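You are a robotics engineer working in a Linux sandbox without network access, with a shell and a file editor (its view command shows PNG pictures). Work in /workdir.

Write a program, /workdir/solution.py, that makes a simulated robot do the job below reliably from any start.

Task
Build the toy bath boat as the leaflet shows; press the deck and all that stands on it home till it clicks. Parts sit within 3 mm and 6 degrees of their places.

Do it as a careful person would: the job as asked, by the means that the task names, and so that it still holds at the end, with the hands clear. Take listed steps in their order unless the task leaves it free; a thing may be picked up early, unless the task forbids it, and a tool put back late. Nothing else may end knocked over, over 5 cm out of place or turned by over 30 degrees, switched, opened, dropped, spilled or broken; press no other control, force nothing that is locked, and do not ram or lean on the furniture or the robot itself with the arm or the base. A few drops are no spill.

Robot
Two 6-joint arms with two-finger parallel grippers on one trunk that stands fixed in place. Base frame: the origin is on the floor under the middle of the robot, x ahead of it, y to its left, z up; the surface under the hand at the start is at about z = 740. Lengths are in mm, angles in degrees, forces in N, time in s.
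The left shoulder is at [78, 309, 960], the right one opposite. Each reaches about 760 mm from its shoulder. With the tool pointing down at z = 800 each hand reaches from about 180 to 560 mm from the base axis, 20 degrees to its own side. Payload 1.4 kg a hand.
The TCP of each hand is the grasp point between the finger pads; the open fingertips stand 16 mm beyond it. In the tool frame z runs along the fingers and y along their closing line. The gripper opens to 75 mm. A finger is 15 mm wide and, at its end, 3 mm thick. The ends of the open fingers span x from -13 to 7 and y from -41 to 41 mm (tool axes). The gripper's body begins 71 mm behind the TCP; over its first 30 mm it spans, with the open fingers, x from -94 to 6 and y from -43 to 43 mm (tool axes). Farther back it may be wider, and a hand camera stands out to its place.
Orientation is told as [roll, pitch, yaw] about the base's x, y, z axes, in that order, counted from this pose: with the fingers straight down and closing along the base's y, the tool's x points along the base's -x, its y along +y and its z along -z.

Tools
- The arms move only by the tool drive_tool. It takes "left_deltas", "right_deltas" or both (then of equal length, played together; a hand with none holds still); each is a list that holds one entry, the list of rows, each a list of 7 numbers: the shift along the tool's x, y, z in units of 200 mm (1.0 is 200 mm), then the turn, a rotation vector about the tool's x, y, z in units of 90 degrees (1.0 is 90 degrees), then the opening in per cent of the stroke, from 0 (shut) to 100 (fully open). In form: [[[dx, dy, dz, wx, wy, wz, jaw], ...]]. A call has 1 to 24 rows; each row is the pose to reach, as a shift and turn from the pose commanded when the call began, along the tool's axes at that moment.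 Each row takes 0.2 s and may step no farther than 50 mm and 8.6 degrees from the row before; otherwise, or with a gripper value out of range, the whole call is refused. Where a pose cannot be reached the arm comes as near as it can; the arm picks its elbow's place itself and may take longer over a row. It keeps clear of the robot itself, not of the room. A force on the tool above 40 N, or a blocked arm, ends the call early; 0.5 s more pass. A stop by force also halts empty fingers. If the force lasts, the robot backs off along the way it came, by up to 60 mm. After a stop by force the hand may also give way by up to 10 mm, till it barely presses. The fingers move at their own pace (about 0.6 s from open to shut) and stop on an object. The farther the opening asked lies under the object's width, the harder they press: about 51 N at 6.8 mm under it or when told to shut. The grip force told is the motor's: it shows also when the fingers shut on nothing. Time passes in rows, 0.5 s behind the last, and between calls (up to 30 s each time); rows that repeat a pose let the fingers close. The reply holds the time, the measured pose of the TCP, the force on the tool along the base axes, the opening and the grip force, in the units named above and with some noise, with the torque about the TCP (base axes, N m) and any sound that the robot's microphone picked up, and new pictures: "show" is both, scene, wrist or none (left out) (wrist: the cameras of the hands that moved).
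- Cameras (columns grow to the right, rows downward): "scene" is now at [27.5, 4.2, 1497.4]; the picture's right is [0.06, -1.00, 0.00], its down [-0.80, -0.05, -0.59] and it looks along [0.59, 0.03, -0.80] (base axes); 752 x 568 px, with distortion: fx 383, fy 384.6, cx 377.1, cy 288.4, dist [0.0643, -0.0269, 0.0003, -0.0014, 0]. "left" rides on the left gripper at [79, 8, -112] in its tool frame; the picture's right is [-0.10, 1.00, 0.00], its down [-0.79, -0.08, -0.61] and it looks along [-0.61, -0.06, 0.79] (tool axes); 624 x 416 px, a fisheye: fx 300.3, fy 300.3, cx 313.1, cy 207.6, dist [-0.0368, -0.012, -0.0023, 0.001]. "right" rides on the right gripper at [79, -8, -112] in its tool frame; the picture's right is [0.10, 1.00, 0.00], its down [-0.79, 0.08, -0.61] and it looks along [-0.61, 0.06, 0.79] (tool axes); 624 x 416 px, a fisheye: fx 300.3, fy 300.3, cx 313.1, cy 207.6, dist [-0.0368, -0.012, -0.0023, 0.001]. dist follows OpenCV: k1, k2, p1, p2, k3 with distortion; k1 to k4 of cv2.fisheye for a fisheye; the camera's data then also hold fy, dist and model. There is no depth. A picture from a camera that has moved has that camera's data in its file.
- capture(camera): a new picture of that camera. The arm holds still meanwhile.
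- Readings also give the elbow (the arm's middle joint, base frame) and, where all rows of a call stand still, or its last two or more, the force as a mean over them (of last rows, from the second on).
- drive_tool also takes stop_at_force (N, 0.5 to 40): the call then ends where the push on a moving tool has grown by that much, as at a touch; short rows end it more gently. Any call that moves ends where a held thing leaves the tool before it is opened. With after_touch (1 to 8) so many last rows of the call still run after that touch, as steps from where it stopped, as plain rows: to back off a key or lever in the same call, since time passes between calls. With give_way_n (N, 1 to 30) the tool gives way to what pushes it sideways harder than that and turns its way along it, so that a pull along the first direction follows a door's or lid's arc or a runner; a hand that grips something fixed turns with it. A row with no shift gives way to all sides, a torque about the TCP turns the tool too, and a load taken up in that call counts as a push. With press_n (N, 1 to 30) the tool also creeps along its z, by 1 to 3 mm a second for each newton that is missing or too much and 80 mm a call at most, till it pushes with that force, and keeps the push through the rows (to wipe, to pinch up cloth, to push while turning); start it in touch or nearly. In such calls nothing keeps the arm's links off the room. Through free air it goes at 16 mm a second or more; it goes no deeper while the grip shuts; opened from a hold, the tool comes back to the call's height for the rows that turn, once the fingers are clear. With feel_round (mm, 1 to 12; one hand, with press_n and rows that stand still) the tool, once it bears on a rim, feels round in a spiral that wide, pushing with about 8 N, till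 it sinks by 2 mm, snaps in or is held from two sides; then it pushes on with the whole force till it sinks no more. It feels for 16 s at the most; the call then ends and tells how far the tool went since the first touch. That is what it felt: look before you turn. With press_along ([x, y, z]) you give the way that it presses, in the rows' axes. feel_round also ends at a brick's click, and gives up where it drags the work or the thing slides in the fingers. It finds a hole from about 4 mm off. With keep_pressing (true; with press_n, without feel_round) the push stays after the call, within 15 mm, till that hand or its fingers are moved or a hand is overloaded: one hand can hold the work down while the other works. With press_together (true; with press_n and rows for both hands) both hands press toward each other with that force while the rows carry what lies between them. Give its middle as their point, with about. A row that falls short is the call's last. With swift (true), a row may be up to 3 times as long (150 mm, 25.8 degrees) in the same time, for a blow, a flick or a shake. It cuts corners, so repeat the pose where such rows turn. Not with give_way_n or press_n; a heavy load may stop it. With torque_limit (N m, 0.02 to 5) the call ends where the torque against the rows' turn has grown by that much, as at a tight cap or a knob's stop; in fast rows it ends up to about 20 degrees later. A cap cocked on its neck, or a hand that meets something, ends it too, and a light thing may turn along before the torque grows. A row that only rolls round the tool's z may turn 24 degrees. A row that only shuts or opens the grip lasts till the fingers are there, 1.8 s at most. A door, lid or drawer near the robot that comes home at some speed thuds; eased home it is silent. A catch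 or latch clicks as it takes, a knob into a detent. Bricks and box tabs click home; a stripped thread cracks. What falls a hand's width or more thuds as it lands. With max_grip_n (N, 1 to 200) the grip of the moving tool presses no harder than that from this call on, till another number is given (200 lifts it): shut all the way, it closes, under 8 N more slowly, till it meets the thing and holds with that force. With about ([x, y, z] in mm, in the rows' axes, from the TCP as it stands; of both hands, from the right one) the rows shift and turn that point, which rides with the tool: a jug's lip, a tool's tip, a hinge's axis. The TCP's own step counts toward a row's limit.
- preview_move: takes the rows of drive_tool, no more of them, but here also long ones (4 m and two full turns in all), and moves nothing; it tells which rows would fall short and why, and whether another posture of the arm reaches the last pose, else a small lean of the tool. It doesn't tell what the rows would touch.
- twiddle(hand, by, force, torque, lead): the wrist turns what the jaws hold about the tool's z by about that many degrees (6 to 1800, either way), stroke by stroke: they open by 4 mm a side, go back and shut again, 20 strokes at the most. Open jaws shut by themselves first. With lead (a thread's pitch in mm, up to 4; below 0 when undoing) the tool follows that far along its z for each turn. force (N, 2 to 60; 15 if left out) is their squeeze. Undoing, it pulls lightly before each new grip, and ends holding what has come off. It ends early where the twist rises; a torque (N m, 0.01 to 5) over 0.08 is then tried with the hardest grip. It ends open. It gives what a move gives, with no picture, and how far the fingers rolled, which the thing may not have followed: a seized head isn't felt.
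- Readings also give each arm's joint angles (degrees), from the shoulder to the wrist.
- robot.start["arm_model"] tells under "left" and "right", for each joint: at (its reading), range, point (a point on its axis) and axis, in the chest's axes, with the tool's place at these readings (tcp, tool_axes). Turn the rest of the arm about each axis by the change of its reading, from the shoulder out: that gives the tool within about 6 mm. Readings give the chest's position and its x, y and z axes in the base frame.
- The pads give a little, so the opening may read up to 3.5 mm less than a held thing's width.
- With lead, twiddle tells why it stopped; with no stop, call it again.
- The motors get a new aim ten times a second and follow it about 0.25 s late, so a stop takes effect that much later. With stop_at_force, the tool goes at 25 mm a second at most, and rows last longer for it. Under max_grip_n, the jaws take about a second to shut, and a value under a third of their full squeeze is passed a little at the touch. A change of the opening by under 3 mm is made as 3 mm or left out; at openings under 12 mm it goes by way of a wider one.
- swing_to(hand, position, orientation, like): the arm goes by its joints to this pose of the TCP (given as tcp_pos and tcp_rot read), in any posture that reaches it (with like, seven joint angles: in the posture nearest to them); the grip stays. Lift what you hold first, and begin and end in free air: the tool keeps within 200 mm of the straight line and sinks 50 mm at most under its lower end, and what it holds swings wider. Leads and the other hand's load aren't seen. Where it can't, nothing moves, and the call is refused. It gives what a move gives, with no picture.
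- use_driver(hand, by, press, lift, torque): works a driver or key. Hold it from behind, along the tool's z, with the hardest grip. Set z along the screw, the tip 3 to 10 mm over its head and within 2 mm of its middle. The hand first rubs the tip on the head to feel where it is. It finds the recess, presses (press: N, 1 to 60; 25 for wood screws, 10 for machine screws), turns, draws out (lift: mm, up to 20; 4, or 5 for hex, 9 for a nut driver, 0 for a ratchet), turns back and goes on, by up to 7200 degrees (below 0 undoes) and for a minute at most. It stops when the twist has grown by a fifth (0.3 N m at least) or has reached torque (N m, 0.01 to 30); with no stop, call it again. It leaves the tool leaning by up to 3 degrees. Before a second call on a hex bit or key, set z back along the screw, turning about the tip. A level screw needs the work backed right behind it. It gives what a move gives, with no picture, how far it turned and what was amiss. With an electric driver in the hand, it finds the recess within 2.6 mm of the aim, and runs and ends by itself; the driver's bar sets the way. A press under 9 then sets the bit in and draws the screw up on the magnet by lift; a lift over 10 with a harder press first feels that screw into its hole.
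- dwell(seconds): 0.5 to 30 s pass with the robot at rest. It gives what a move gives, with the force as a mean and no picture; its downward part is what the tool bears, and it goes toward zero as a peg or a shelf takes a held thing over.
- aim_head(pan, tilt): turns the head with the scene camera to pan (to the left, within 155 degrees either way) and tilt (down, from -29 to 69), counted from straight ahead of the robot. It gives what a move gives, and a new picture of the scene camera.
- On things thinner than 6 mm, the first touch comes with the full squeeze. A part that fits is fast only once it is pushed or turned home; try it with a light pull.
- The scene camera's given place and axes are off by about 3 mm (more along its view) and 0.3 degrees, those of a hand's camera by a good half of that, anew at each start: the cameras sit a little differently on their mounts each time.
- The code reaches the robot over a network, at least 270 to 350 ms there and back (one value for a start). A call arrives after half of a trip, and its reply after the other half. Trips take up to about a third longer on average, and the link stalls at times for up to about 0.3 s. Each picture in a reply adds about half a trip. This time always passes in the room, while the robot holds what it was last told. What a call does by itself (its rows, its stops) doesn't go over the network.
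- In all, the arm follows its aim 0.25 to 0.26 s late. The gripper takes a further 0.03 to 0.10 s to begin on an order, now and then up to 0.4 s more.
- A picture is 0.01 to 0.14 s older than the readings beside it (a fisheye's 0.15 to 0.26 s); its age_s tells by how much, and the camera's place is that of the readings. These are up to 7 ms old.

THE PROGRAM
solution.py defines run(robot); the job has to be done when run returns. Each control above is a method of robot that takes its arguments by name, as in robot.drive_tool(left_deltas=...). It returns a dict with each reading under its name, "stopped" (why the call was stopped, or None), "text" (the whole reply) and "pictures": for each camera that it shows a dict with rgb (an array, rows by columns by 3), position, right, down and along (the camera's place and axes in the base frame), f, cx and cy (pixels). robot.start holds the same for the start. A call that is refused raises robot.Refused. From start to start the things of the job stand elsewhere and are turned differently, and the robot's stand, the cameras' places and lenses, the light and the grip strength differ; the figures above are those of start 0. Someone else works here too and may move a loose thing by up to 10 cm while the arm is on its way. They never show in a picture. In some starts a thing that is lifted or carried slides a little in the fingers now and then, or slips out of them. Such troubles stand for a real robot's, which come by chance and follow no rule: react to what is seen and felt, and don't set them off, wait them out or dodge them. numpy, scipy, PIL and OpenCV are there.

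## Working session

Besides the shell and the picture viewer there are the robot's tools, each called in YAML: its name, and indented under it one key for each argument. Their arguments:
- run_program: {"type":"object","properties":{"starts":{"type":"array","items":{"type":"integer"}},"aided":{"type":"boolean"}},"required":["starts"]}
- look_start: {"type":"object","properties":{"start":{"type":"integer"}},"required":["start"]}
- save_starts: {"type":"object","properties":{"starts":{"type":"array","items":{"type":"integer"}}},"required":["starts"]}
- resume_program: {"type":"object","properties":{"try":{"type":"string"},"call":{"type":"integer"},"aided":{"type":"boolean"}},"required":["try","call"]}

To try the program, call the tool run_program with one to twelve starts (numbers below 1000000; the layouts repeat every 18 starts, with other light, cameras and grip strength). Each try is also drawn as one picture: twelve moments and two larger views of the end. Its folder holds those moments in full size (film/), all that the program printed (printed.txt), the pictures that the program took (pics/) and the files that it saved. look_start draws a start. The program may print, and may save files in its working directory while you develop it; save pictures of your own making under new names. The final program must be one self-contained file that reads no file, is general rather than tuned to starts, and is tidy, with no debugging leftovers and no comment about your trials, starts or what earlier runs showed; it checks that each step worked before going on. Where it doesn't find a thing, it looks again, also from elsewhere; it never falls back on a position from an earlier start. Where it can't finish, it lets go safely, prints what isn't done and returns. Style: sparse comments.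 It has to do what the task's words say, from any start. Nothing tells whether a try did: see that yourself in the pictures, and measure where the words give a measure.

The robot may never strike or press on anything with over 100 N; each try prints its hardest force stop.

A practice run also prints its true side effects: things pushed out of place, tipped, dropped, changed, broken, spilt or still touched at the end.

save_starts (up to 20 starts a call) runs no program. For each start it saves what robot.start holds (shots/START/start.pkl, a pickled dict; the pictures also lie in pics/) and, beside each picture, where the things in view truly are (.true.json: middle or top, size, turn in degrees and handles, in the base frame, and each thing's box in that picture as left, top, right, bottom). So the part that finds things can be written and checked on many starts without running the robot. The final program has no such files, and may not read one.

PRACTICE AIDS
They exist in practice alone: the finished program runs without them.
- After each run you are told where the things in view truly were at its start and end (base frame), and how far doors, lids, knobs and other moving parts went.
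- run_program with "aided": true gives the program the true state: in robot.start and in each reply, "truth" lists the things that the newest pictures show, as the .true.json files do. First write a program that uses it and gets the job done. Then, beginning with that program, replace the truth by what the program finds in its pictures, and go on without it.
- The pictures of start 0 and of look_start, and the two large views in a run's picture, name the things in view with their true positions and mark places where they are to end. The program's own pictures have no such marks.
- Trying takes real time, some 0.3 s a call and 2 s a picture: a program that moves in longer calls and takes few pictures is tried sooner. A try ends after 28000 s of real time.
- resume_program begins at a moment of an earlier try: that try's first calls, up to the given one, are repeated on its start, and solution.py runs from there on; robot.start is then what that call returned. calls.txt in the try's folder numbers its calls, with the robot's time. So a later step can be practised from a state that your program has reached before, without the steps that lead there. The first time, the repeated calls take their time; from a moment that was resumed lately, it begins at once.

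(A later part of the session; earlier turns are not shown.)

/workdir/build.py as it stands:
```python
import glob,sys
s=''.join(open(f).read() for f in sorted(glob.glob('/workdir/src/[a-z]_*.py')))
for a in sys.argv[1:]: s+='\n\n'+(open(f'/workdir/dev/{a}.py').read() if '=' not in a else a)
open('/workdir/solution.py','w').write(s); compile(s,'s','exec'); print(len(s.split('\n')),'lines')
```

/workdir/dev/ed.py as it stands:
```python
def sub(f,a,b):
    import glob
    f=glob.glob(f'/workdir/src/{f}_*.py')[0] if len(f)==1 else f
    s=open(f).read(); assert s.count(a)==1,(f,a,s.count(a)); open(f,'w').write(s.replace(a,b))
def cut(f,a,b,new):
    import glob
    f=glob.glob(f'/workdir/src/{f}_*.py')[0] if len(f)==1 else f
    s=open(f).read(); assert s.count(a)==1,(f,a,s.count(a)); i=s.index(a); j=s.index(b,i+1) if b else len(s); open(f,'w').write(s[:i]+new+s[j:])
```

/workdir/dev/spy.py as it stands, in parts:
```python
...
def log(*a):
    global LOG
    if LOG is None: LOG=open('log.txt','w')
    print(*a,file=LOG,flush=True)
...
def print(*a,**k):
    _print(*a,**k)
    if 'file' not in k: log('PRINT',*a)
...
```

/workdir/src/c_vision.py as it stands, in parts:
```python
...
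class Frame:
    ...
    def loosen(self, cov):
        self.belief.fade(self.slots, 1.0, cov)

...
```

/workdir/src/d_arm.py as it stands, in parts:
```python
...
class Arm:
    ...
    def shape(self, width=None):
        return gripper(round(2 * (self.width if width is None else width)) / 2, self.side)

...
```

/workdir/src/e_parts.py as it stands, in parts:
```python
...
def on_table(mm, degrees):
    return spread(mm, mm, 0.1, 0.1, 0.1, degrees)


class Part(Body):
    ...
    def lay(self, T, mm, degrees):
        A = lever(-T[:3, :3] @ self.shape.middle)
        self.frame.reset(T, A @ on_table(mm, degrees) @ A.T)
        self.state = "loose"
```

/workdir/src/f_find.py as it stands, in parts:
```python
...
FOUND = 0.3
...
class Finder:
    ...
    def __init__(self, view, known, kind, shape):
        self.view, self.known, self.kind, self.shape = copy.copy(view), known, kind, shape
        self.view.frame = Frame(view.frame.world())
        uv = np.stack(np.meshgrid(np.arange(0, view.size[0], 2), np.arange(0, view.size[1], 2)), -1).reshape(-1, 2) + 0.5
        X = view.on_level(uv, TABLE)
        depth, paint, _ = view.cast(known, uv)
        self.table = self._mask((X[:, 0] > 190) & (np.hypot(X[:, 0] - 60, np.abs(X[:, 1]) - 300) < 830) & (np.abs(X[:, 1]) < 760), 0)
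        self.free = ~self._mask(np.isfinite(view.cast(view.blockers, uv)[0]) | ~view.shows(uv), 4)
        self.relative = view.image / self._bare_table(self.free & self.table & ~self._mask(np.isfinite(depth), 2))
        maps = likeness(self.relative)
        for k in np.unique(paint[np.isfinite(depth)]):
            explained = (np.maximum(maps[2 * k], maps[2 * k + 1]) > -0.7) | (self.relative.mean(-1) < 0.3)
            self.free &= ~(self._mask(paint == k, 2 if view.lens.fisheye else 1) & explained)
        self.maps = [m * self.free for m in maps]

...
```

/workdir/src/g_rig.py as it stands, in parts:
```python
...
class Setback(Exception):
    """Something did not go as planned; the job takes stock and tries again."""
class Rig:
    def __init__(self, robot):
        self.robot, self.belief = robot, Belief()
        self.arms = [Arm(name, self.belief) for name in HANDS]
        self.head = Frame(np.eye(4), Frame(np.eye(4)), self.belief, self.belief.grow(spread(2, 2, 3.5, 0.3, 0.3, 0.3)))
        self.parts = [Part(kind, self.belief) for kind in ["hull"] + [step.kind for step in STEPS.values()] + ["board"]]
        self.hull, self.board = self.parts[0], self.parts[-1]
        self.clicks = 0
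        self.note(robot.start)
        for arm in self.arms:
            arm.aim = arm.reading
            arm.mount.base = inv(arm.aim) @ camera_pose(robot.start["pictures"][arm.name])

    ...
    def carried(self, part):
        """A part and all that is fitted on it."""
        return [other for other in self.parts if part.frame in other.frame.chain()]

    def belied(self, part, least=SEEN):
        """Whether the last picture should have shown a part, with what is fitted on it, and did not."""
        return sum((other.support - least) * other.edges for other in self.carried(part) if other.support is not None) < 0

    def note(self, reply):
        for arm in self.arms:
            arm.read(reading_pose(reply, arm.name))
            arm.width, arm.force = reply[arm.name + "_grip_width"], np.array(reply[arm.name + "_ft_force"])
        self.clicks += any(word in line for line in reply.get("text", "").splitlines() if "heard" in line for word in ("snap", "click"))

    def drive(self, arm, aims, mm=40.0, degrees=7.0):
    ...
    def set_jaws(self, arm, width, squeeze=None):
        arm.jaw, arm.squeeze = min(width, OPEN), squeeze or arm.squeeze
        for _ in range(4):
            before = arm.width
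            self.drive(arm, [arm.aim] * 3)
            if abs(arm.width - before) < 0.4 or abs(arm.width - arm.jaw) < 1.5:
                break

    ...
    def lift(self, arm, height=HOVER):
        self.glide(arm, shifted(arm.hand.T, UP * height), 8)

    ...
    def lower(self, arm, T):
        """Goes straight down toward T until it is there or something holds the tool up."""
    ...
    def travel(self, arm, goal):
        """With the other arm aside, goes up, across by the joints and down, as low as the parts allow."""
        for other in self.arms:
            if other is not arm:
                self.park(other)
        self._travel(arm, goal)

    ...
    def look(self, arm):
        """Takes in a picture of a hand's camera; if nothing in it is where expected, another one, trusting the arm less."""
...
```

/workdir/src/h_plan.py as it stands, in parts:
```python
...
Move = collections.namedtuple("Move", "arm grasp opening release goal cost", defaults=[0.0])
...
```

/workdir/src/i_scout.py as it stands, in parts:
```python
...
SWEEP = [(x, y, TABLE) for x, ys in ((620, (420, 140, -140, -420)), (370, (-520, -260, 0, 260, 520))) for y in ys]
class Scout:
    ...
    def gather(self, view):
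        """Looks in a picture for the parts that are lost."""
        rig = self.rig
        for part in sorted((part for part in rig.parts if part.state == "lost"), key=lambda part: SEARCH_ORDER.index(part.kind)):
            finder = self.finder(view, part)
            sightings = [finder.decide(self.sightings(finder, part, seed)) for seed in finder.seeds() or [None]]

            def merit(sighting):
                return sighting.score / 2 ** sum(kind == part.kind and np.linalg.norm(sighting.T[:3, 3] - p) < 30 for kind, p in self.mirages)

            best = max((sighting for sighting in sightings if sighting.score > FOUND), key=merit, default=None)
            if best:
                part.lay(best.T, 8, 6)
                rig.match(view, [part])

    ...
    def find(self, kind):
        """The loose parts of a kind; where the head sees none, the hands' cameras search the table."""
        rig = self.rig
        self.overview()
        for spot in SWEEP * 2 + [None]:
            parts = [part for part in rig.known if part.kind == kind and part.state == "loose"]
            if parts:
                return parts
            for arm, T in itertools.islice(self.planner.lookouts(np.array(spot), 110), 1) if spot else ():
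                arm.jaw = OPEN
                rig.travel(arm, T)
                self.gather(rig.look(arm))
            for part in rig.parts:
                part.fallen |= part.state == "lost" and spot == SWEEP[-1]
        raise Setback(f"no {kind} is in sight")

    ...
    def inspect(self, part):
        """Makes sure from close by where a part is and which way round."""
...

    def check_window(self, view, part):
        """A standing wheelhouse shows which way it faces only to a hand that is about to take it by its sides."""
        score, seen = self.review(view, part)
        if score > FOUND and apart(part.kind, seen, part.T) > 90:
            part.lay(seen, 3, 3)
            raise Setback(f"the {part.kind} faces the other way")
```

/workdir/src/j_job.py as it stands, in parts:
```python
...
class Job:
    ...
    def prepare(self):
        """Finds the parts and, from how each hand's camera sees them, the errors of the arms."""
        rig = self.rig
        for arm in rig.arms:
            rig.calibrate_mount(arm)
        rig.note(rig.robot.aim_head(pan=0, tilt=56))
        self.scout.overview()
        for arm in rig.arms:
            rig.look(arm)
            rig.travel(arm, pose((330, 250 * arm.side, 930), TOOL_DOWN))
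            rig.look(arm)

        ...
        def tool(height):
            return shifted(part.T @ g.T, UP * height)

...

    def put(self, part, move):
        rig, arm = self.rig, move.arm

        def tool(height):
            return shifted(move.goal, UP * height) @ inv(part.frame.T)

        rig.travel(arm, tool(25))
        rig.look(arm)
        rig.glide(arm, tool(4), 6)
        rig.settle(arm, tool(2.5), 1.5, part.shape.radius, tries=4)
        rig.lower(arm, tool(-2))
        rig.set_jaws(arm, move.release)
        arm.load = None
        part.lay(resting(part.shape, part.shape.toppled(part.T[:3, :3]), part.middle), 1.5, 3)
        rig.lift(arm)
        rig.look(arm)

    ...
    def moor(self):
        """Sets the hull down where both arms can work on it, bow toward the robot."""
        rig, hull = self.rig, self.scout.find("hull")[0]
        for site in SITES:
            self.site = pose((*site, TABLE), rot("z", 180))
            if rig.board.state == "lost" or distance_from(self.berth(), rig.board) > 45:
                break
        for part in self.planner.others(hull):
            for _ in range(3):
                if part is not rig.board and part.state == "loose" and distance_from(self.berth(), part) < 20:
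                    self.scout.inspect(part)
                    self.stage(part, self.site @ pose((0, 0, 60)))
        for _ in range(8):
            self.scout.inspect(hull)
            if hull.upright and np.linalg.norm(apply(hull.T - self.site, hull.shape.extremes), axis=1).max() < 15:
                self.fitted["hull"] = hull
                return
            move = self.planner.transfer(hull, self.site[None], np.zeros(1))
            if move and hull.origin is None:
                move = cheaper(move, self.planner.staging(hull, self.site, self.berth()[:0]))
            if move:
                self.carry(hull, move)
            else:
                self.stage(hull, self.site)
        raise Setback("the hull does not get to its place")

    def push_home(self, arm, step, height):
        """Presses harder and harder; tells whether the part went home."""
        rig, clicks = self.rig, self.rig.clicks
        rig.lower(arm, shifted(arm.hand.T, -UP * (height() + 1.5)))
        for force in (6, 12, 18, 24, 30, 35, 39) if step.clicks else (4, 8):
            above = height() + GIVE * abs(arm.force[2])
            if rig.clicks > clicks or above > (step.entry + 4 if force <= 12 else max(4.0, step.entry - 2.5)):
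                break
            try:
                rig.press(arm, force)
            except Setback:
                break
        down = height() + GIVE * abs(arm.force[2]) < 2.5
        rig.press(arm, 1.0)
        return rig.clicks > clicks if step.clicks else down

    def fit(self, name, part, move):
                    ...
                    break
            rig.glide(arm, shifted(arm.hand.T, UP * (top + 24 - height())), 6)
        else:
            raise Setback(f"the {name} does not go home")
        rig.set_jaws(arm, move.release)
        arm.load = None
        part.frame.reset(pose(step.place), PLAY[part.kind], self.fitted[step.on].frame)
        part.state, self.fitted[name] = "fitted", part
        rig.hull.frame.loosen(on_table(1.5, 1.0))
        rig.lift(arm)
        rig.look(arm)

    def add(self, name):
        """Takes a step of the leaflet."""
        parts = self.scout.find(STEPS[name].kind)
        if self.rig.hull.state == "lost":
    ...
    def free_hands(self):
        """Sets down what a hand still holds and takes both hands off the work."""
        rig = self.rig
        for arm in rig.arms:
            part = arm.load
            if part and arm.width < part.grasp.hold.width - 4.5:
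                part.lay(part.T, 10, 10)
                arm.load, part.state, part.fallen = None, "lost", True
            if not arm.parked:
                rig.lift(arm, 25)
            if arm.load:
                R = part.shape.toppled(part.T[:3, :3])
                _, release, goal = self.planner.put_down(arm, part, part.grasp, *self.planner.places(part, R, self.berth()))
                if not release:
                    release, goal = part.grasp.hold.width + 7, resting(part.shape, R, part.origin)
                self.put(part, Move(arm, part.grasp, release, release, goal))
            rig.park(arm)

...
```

```bash
cd /workdir && sed -n 1,216p src/b_shapes.py | sed -n 95,216p
```

```text
        for index in np.flatnonzero(near.any(0)):
            which, planes = toward[near[:, index]], self.planes[index]
            rate = rays[which] @ planes[:, :3].T
            rate[rate == 0] = 1e-12
            t = -(planes[:, :3] @ origin + planes[:, 3]) / rate
            entries = np.where(rate < 0, t, -np.inf)
            face = entries.argmax(1)
            enter = entries[np.arange(len(which)), face]
            hit = (enter < np.where(rate > 0, t, np.inf).min(1)) & (enter > 0) & (enter < depth[which])
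            which = which[hit]
            depth[which], paint[which], normal[which] = enter[hit], self.paints[index], planes[face[hit], :3]
        return depth, paint, normal

    def toppled(self, R):
        """How the shape comes to rest when it is set down so turned."""
        down, heights = -R[2], -(self.facets[:, :3] @ self.centre + self.facets[:, 3])
        for _ in range(12):
            down = self.facets[(self.facets[:, :3] @ down / heights).argmax(), :3]
        return aligning(R @ down, -UP) @ R

    def distance(self, X, limit):
        """How far the nearest of the points is from the shape (below zero inside), up to the limit."""
        X = X[((X > self.low - limit) & (X < self.high + limit)).all(1)]
        for planes, (low, high) in zip(self.planes, self.boxes) if len(X) else ():
            near = X[((X > low - limit) & (X < high + limit)).all(1)]
            if len(near):
                limit = min(limit, (near @ planes[:, :3].T + planes[:, 3]).max(1).min())
        return limit


# Colours as seen when the table is scaled to (1, 1, 1).
COLOURS = {
    "table": (0.93, 0.93, 0.93), "red": (1.0, 0.32, 0.29), "beige": (1.25, 0.98, 0.58), "white": (1.42, 1.4, 1.37),
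    "black": (0.36, 0.36, 0.34), "green": (0.31, 0.7, 0.38), "blue": (0.38, 0.6, 0.98), "yellow": (1.45, 1.18, 0.38),
    "orange": (1.25, 0.68, 0.35), "steel": (0.92, 0.92, 0.9), "wood": (1.1, 0.82, 0.55), "finger": (0.44, 0.43, 0.42),
    "glass": (0.3, 0.37, 0.5),
}
PAINTS = list(COLOURS)


def clearance(a, A, b, B, limit):
    """The gap between shape a at pose A and shape b at pose B, up to the limit."""
    T = inv(A) @ B
    if np.linalg.norm(apply(T, b.middle) - a.middle) > a.radius + b.radius + limit:
        return limit
    return b.distance(apply(inv(T), a.probes), a.distance(apply(T, b.probes), limit))


def painted(paint, *solids):
    return [(points, paint) for points in solids]


HULL_OUTLINE = np.array([(-102.3, -19.8), (-94.4, -29), (43.2, -29), (78.5, -18.9), (103.4, 0),
                         (78.5, 18.9), (43.2, 29), (-94.4, 29), (-102.3, 19.8)])


def hull_solids():
    outer, inner = HULL_OUTLINE, inset(HULL_OUTLINE, 2.9)
    solids = [prism(outer, 0, 3)]
    solids += [prism([outer[i - 1], outer[i], inner[i], inner[i - 1]], 0, 40) for i in (0, 1, 3, 4, 5, 6, 8)]
    for s, aft, fore in ((-1, 1, 2), (1, 7, 6)):
        solids += [prism([outer[i], inner[i], (x, 26.1 * s), (x, 29 * s)], 0, 40) for i, x in ((aft, -17.9), (fore, -10.3))]
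        solids += [box(-17.9, -10.3, 26.1 * s, 29 * s, 0, 26.1), box(7.2, 49.2, 11.9 * s, 14.4 * s, 0, 9.6),
                   box(28.2 + 21 * s, 28.2 + 23.5 * s, -14.4, 14.4, 0, 9.6)]
    return painted("red", *solids)


def axle_solids():
    solids = painted("steel", across(lathe([(2.5, -33), (2.5, 33)], sides=12)))
    for s in (-1, 1):
        solids += painted("green", across(lathe([(22, 36.9 * s), (22, 38.9 * s)])),
                          across(lathe([(8.7, 31 * s), (8.7, 44.8 * s)], sides=12)),
                          *[box(-26.9, 26.9, 31 * s, 44.8 * s, -0.9, 0.9) @ rot("y", 22.5 + 45 * k).T for k in range(4)])
    return solids


def ring_solids():
    section = ((6.6, 1), (7.6, 0), (13.8, 0), (16, 2.2), (16, 6.8), (13.8, 9), (7.6, 9), (6.6, 8))
    return painted("orange", *[np.array([(r * np.cos(t), r * np.sin(t), z) for t in np.radians([a, a + 18]) for r, z in section])
                               for a in range(0, 360, 18)])


# Each part upright, its origin under its middle (the axle's on its axis), x toward the bow.
SHAPES = {name: Shape(solids) for name, solids in {
    "hull": hull_solids(),
    "ballast": painted("steel", box(-20, 20, -11, 11, 0, 18)),
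    "axle": axle_solids(),
    "deck": painted("beige", prism(inset(HULL_OUTLINE, 3.8), 0, 8), prism(HULL_OUTLINE, 8, 12.4),
                    plug(-17.1, 33.2, 14.2, 11, 20.8, 1), peg(-79.5, 0, 5.7, 11, 33.6, 1), peg(72.4, 0, 2.9, 11, 23.4, 0.8),
                    peg(42.2, 16.1, 2.9, 11, 19.4, 0.8), peg(42.2, -16.1, 2.9, 11, 19.4, 0.8)),
    "bollard": painted("black", lathe([(6.3, 0), (6.3, 13)]), lathe([(7.5, 12), (7.5, 14.5), (5, 15.7), (2, 16)])),
    "ring": ring_solids(),
    "cabin": painted("white", soft_box(40, 20, 0, 27.9, 2.6, 1), peg(-28.2, 0, 4.9, 27, 36.1, 1),
                     peg(-4.1, 0, 4.9, 27, 36.1, 1), plug(24.2, 7.9, 12.1, 27, 35.8, 1))
    + painted("glass", *[across(lathe([(4, -20.1), (4, 20.1)], x, 16.4, 16)) for x in (-27.2, -9.1, 9.1, 27.2)]),
    "stack": painted("yellow", lathe([(9, 0), (9, 29)])) + painted("black", lathe([(9, 29), (9, 40)])),
    "wheelhouse": painted("blue", soft_box(13, 18, 0, 25.5, 2.3, 1), plug(0, 7.5, 11.7, 24, 32, 1))
    + painted("glass", box(0, 13.1, -12.8, 12.8, 12.7, 21.3), box(-9, 9, -18.1, 18.1, 12.7, 21.3)),
    "roof": painted("red", soft_box(15, 22, 0, 10.4, 3.7, 1), peg(0, 0, 2.8, 9, 19, 0.8)),
    "beacon": painted("green", lathe([(7.5, 0)] + [(7.5 * np.cos(e), 10.5 + 7.5 * np.sin(e)) for e in np.radians(range(0, 81, 20))])),
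    "mast": painted("white", lathe([(7, 0), (7, 16.9), (4.7, 19.9)]), lathe([(4.7, 5), (4.7, 80.2)]), peg(0, 0, 3.1, 79, 90, 0.8)),
    "pennant": painted("blue", lathe([(6, 0), (6, 19), (4, 21)]), across(prism([(-5, 1.5), (-5, 19.5), (-34.3, 10.6)], -0.8, 0.8))),
    "board": painted("wood", box(-70, 70, -27.8, 27.8, 0, 9.8), *[peg(x, 0, 2.9, 9, 20, 0.8) for x in (-43, 43)]),
}.items()}

FINGERTIP = 15.5
FINGER_SECTIONS = ((FINGERTIP, -5.9, 6.7, 2.8, 0.1), (-10.8, -27.7, 6.5, 7.6, 0.6),
                   (-46.6, -65.3, 6.1, 23, 4.3), (-60.8, -65.3, 6.1, 26.3, 4.3))


@functools.lru_cache(maxsize=None)
def gripper(width, side, whole=True):
    """The gripper at an opening, in the tool's axes; its fingers alone unless whole."""
    solids, h = [box(-9, 11.5, width / 2 - 34.6, width / 2 + 20, -72.8, -66.3)], width / 2
    for s in (-1, 1):
        cuts = [np.array([(back, s * (h + relief), z), (front, s * h, z), (front, s * (h + thick), z), (back, s * (h + relief + 3), z)])
                for z, back, front, thick, relief in FINGER_SECTIONS]
        solids += [np.concatenate(cuts[:2]), np.concatenate(cuts[1:])]
    if whole:
        solids += [box(-96, 6, -44, 44, -86, -69), box(-97, -64, -h - 8, h + 8, -70, -46), lathe([(33, -210), (33, -85)], -44, 0, 12),
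                   box(-15, 70, 0, 14, -124, -112), box(78, 96, -7, 23, -138, -112), box(62, 82, -7, 23, -130, -114)]
    return Shape(painted("finger", *[points * [1, side, 1] for points in solids]), 4.0 if whole else 1.5)
```

```bash
cd /workdir && sed -n 921,975p runs/018_start6/log.txt | grep -v -E "^MOVED|stops so far" | cut -c1-200; for s in 16 14 6; do grep -A60 "^FIT wheelhouse" runs/018_start$s/log.txt | grep -E "press|lower|DONE" | head -9| cut -c1-170; done
```

```text
  look 1004 hand roof*=0.7 mast=0.4  held [-0.9  0.1  1.1 -0.1  0.6  0.5] sd[0.2 0.1 0.3 0.4 0.5 0.3] true-est [ 0.5  0.8 -0.4] tilt 3 yaw -2.0/-2
  settle 1009 miss 3.2
  look 1010 hand hull=0.9 roof*=0.7  held [-0.8  0.1  1.1 -0.1  0.7  0.6] sd[0.2 0.1 0.3 0.4 0.5 0.3] true-est [-0.   0.  -0.8] tilt 2 yaw -1.0/-2
  settle 1020 miss 1.0
  lower 1031 left 0.1 F[ 3.5 -3.1  7.5] lead[-2.3 -0.1  0.5] at[-0.8  1.  -1.6  0.1  0.3  0.1]
  press 1032 6 F[-5.8  5.1  9.6] lead[ -3.9   6.8 -13.9] at[-1.5 -0.5 -3.4 -0.2  0.1  0.1]
  press 1033 12 F[-0.7  0.1 16.5] lead[ -6.   16.1 -29.6] at[-0.9 -0.9 -4.6 -0.6 -0.2 -0.1]
  press 1034 18 F[-1.4  1.7 21. ] lead[ -9.3  25.7 -43.8] at[-0.4  0.2 -6.3 -0.5 -0.7 -0.1]
  press 1035 1.0 F[-0.1  0.9  6.2] lead[-0.7  2.4 -5.9] at[-0.9  1.6 -3.3 -0.1 -0.4 -0.3]
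  look 1038 hand hull=0.9 
DONE roof support 0.7252521203157379  true-est [ 2.2  0.3 -1.7] tilt 0 yaw -2.0/178 hull  true-est [ 2.9  0.5 -0.7] tilt 0 yaw 178.0/178
  lower 886 left 7.6 F[-4.1 -3.9  4. ] lead[-0.2 -1.7 -9.8] at[ 0.7 -0.9  5.9 -0.2  0.1  0.1]
  press 887 6 F[1.2 1.7 4.6] lead[-2.9 -5.5 -8.8] at[ 0.8  1.3  0.3  0.5 -0.2  0.2]
  press 888 12 F[-1.4 -0.4 10.4] lead[ -5.8 -14.1 -26.7] at[ 1.   1.8 -1.3  0.7 -0.3  0.2]
  press 889 18 F[ 1.6  1.5 17.3] lead[ -9.  -21.9 -40.6] at[ 1.4  1.9 -2.5  0.8 -0.4  0.2]
  press 890 24 F[-0.5 -0.5 22.4] lead[-13.5 -30.2 -53. ] at[ 1.   1.7 -4.4  0.8 -0.4  0.1]
  press 891 1.0 F[-0.3 -0.5  2.3] lead[-1.2 -1.9 -6.7] at[ 0.1  0.8 -0.2  0.5 -0.1  0.2]
DONE wheelhouse support 0.8803343656801722  true-est [ 1.6 -4.7 -1.4] tilt 0 yaw 177.0/178 hull  true-est [ 1.1 -4.6 -0.6] tilt 0 yaw 177.0/178
  lower 886 left 1.2 F[1.6 2.2 5.9] lead[ -2.9  -1.4 -11. ] at[-0.3 -0.4 -0.3 -0.3  0.3  0. ]
  press 887 6 F[-1.8 -1.1  6. ] lead[ -1.3  -5.1 -14.9] at[-0.5  0.1 -0.4 -0.1  0.3  0. ]
  press 888 12 F[-1.3 -1.4 10.8] lead[ -2.9 -10.5 -28.9] at[-0.8  0.8 -1.3  0.   0.4  0. ]
  press 889 18 F[ 0.   0.7 16.7] lead[ -4.9 -16.9 -43.3] at[-1.1  1.3 -2.1  0.2  0.3 -0.1]
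  press 890 24 F[-0.8  0.  23. ] lead[ -6.6 -23.4 -57.2] at[-1.   1.4 -3.2  0.2  0.3 -0.1]
  press 891 30 F[-0.3  1.3 27.6] lead[ -7.7 -29.3 -69.2] at[ 1.   2.9 -6.1  0.7 -0.1 -0.1]
  press 892 1.0 F[0.  2.  0.1] lead[-1.7 -2.1 -7.7] at[-0.8  1.3 -0.9 -0.1  0.3 -0.2]
DONE wheelhouse support 0.851341885352843  true-est [ 0.7  2.6 -1.6] tilt 0 yaw -180.0/-180 hull  true-est [ 1.1  2.1 -0.7] tilt 0 yaw -180.0/-180
  lower 950 left 1.2 F[ 4.4 -2.7  5.9] lead[-3.2  2.6 -9.2] at[-0.3  1.1 -0.3  0.1  0.2 -0. ]
  press 951 6 F[-0.9  1.1  5.3] lead[ -3.3   7.1 -15.1] at[-0.6 -0.3 -0.9 -0.2  0.1  0.1]
  press 952 12 F[-1.7  2.4 12.2] lead[ -5.9  16.7 -29.3] at[-0.1 -0.3 -2.4 -0.3  0.1  0.1]
  press 953 18 F[-2.8  2.1 16.7] lead[ -9.8  25.1 -44.2] at[ 0.4 -1.  -3.7 -0.4 -0.   0.1]
  press 954 24 F[ 0.5 -1.  22.4] lead[-13.4  34.2 -57.5] at[ 1.3 -1.9 -5.5 -0.6 -0.2  0.1]
  press 955 30 F[-1.2  0.9 27.2] lead[-16.7  43.6 -68. ] at[ 2.9 -2.8 -9.8 -1.  -0.6  0.1]
  press 956 1.0 F[-0.9  1.8  2.6] lead[ -3.2   3.5 -11.2] at[-0.2 -0.1 -1.7 -0.   0.3  0.2]
DONE wheelhouse support 0.7671282504076423  true-est [ 1.9  0.6 -2. ] tilt 0 yaw 178.0/178 hull  true-est [ 2.5  0.7 -0.7] tilt 0 yaw 178.0/178
```

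```bash
cd /workdir && grep -n -B12 -A14 -m1 "left the tool\|slip\|leaves" runs/018_start1/log.txt | grep -v -E "MOVED.* by |stops so far: 1'\]$" | cut -c1-230; grep -c . runs/018_start1/calls.txt; grep -l -E "slid|slip|left the" runs/*/log.txt
```

```text
130-  look 241 scene hull=0.7 
131-  found 241 deck [683.3  46.4 756.8] up [-0. -0.  1.] support 0.99  true-est [-7.3 -2.4  0.2] tilt 0 yaw 104.0/104
132-INSPECT deck call 241 [683.3  46.4 756.8]
133-  look 243 hand  
134-  found 243 deck [682.8  46.4 756.8] up [-0. -0.  1.] support 0.94  true-est [-6.8 -2.4  0.2] tilt 0 yaw 104.0/104
135-PICK deck call 243 t=407.3 right at[682.8  46.4 756.8] z-axis[ 0.8  0.3 -0.5] q[23. 73. 56. -9. 92.  1.] hold(-79.5, 0, 28) pad(0.4, 0.0, 10.5) open 23.4 -> [270.6 240.  740. ] up[0. 0. 1.] q[ 53.  61.  79. -11.  53. -26.]
136-  look 247 hand  
137-  settle 250 miss 1.4
138-  look 251 hand cabi=0.2 
139-  settle 255 miss 0.9
140-  look 258 hand deck*=0.8 ring=0.2 cabi=0.5  held [ 1.1 -0.1 -0.5  0.2 -0.1 -0.1] sd[0.3 0.2 0.5 0.3 0.2 0.2] true-est [-7.5 -0.7  0.4] tilt 0 yaw 104.0/104
141-  width 10.3
142:   !! call 260 stopped in row 7 (right hand): the held thing left the tool; the commanded pose is now the measured one ['stopped in row 7 (right hand): the held thing left the tool; the commanded pose is now the measured one']
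143-PRINT Setback: the right arm stopped: stopped in row 7 (right hand): the held thing left the tool; the commanded pose is now the measured one
144-STEP deck call 264 t 449.2
145-  look 265 scene hull=0.8 
146-  found 265 deck [616.3 107.2 756.8] up [-0.  0.  1.] support 0.94  true-est [-7.3 -2.2  1.2] tilt 1 yaw 120.0/120
147-INSPECT deck call 265 [616.3 107.2 756.8]
148-  look 267 hand hull=0.9 
149-  found 267 deck [616.2 108.1 756.8] up [-0.  0.  1.] support 0.88  true-est [-7.2 -3.1  1.2] tilt 1 yaw 120.0/120
150-PICK deck call 267 t=458.1 left at[616.2 108.1 756.8] z-axis[ 0.3 -0.5 -0.8] q[ 15.  71.  46.  37.  66. -39.] hold(-10, 0, 10) pad(0.4, 0.0, 10.5) open 65.0 -> [310.3 399.5 740. ] up[0. 0. 1.] q[-33.  24. 135.  23.  55. -94.]
151-  look 269 hand hull=0.9 
152-  settle 271 miss 1.3
153-  look 272 hand hull=0.9 
154-  settle 274 miss 0.7
155-  look 277 hand hull=0.9 deck*=0.8  held [-2.5 -0.1  0.1  0.7 -0.1 -0.2] sd[0.1 0.1 0.2 0.2 0.1 0.2] true-est [-7.  -1.5  1. ] tilt 2 yaw 120.0/120
156-  width 57.0
1258
runs/012_start11/log.txt
runs/018_start1/log.txt
```

```bash
cd /workdir/dev && python - <<'EOF'
from ed import *
sub('f','(X[:, 0] > 190)','(X[:, 0] > 205)')
sub('i','best = max((sighting for sighting in sightings if sighting.score > FOUND), key=merit, default=None)','best = max((sighting for sighting in sightings if sighting.score and merit(sighting) > FOUND), key=merit, default=None)')
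sub('i','''            for part in rig.parts:
                part.fallen |= part.state == "lost" and spot == SWEEP[-1]
''','''            if spot == SWEEP[-1]:
                self.mirages.clear()
                for part in rig.parts:
                    part.fallen |= part.state == "lost"
''')
sub('g','''        self.clicks += any(word in line for line in reply.get("text", "").splitlines() if "heard" in line for word in ("snap", "click"))
''','''        heard = "".join(line for line in reply.get("text", "").splitlines() if line.startswith("heard"))
        self.snaps, self.pops = self.snaps + heard.count("snap") + heard.count("click"), self.pops + heard.count("pop")
''')
sub('g','self.clicks = 0','self.snaps = self.pops = 0')
sub('j','''        rig, clicks = self.rig, self.rig.clicks
''','''        rig, snaps, pops = self.rig, self.rig.snaps, self.rig.pops
''')
sub('j','if rig.clicks > clicks or above','if rig.snaps > snaps or above')
sub('j','return rig.clicks > clicks if step.clicks else down','return rig.snaps - snaps > rig.pops - pops if step.clicks else down')
sub('j','''    def put(self, part, move):''','''    def put(self, part, move, wary=True):''')
sub('j','''        rig.lower(arm, tool(-2))
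        rig.set_jaws(arm, move.release)
''','''        rig.lower(arm, tool(-2))
        if wary and (arm.hand.T - tool(0))[2, 3] > 7:
            raise Setback(f"something is in the way under the {part.kind}")
        rig.set_jaws(arm, move.release)
''')
sub('j','self.put(part, Move(arm, part.grasp, release, release, goal))','self.put(part, Move(arm, part.grasp, release, release, goal), wary=False)')
sub('j','''        rig, hull = self.rig, self.scout.find("hull")[0]
''','''        rig = self.rig
        self.scout.inspect(self.scout.find("ballast")[0])
        hull = self.scout.find("hull")[0]
''')
EOF
cd .. && grep -h "  lower" runs/018_start*/log.txt | awk '{print $4}' | sort -n | awk '{a[NR]=$1} END{print a[1],a[int(NR/2)],a[NR]}'; python - <<'EOF'
import glob
v=[]
for f in glob.glob('/workdir/runs/01[68]_start*/log.txt'):
    st=None
    for l in open(f):
        if l.startswith('PICK'): st='pick'; k=l.split()[1]
        elif l.startswith('  width'): st='held'
        elif l.startswith(('FIT','DRAG','PRINT')): st=None
        elif l.startswith('  lower') and st=='held': v.append((float(l.split()[3]),k,f[14:26]))
print(len(v),sorted(v)[-8:])
EOF
```

```text
-3.2 1.7 20.4
246 [(3.2, 'wheelhouse', '018_start1/l'), (3.3, 'deck', '018_start15/'), (3.3, 'wheelhouse', '018_start14/'), (3.3, 'wheelhouse', '018_start9/l'), (3.5, 'pennant', '018_start1/l'), (3.6, 'wheelhouse', '016_start3/l'), (4.4, 'hull', '018_start5/l'), (11.2, 'hull', '018_start4/l')]
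```

```bash
cd /workdir/dev && python - <<'EOF'
from ed import *
sub('j','[2, 3] > 7:','[2, 3] > 5:')
import glob,collections
d=collections.defaultdict(list)
for f in glob.glob('/workdir/runs/018_start*/log.txt'):
    for l in open(f):
        if l.startswith('DONE'):
            n=l[5:l.index(' support')]; s=l.split('support ')[1].split()[0]; d[n].append(s[:4])
for n in d: print(n,*sorted(d[n]))
EOF
cd .. && python build.py spy
```

```text
ballast 0.69 0.70 0.71 0.73 0.76 0.77 0.77 0.80 0.81 0.87
axle 0.24 0.30 0.46 0.55 0.55 0.57 0.58 0.59 0.60 0.61
deck 0.71 0.81 0.82 0.84 0.89 0.91 0.91 0.93 0.94 0.94
port bollard 0.72 0.72 0.74 0.75 0.77 0.78 0.79 0.80 0.81 0.85
starboard bollard 0.66 0.73 0.75 0.77 0.78 0.78 0.79 0.83 0.83 0.86
lower ring 0.88 0.90 0.91 0.93 0.95 0.97 0.97 0.97 0.97 1.0
upper ring 0.67 0.68 0.74 0.74 0.76 0.76 0.79 0.85 0.86 0.88
cabin 0.78 0.81 0.83 0.84 0.84 0.86 0.87 0.87 0.89 0.90
aft stack 0.66 0.66 0.66 0.66 0.67 0.68 0.69 0.69 0.69 0.71
fore stack 0.56 0.60 0.63 0.64 0.65 0.67 0.68 0.69 0.70 0.74
wheelhouse 0.75 0.76 0.83 0.85 0.87 0.87 0.88 0.89 0.90 0.92
roof 0.72 0.80 0.81 0.83 0.87 0.89 0.89 0.90 0.93 0.95
beacon 0.94 0.95 0.96 0.98 0.99 0.99 0.99 1.0 1.0 1.0
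mast 0.79 0.79 0.80 0.81 0.82 0.83 0.84 0.84 0.85 0.86
pennant 0.75 0.76 0.78 0.81 0.81 0.83 0.86 0.88 0.91 0.92
2142 lines
```

```bash
cd /workdir/dev && grep -n "^SEEN" ../src/*; python - <<'EOF'
from ed import *
sub('i','''    def check_window(self''','''    def misses(self, part):
        """Whether the boat is seen without a part that was fitted on it, in the last picture and from two other sides."""
        rig = self.rig
        lookouts = itertools.islice(self.planner.lookouts(part.middle, part.shape.radius, rig.carried(rig.hull)), 2)
        while rig.belied(part) and not rig.belied(rig.hull):
            arm, T = next(lookouts, (None, None))
            if not arm:
                return True
            rig.travel(arm, T)
            rig.look(arm)
        return False

    def check_window(self''')
sub('j','''        rig.hull.frame.loosen(on_table(1.5, 1.0))
        rig.lift(arm)
        rig.look(arm)
''','''        rig.hull.frame.loosen(on_table(1.5, 1.0))
        rig.lift(arm)
        rig.look(arm)
        if self.scout.misses(part):
            self.fitted.pop(name).lose()
            raise Setback(f"the {name} has not stayed in its place")
''')
sub('j','''                part.lay(part.T, 10, 10)
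                arm.load, part.state, part.fallen = None, "lost", True
''','''                part.lose()
                arm.load = None
''')
sub('e','''        self.state = "loose"
''','''        self.state = "loose"

    def lose(self):
        """The part has fallen, and may lie anywhere and on any side."""
        self.lay(self.T, 10, 10)
        self.state, self.fallen = "lost", True
''')
EOF
cd .. && python build.py spy; grep -n "def add" -A16 src/j_job.py | head -5; grep -n "def run" -A12 src/j_job.py
```

```text
../src/c_vision.py:19:SEEN = 0.33
2162 lines
234:    def add(self, name):
235-        """Takes a step of the leaflet."""
236-        parts = self.scout.find(STEPS[name].kind)
237-        if self.rig.hull.state == "lost":
238-            self.scout.find("hull")
281:def run(robot):
282-    job = Job(robot)
283-    if job.attempt(job.prepare) and job.attempt(job.moor):
284-        for name in STEPS:
285-            if not job.attempt(job.add, name):
286-                break
287-    job.attempt(job.free_hands)
288-    missing = [name for name in STEPS if name not in job.fitted]
289-    print("Not fitted: " + ", ".join(missing) if missing else "The boat is built.")
```

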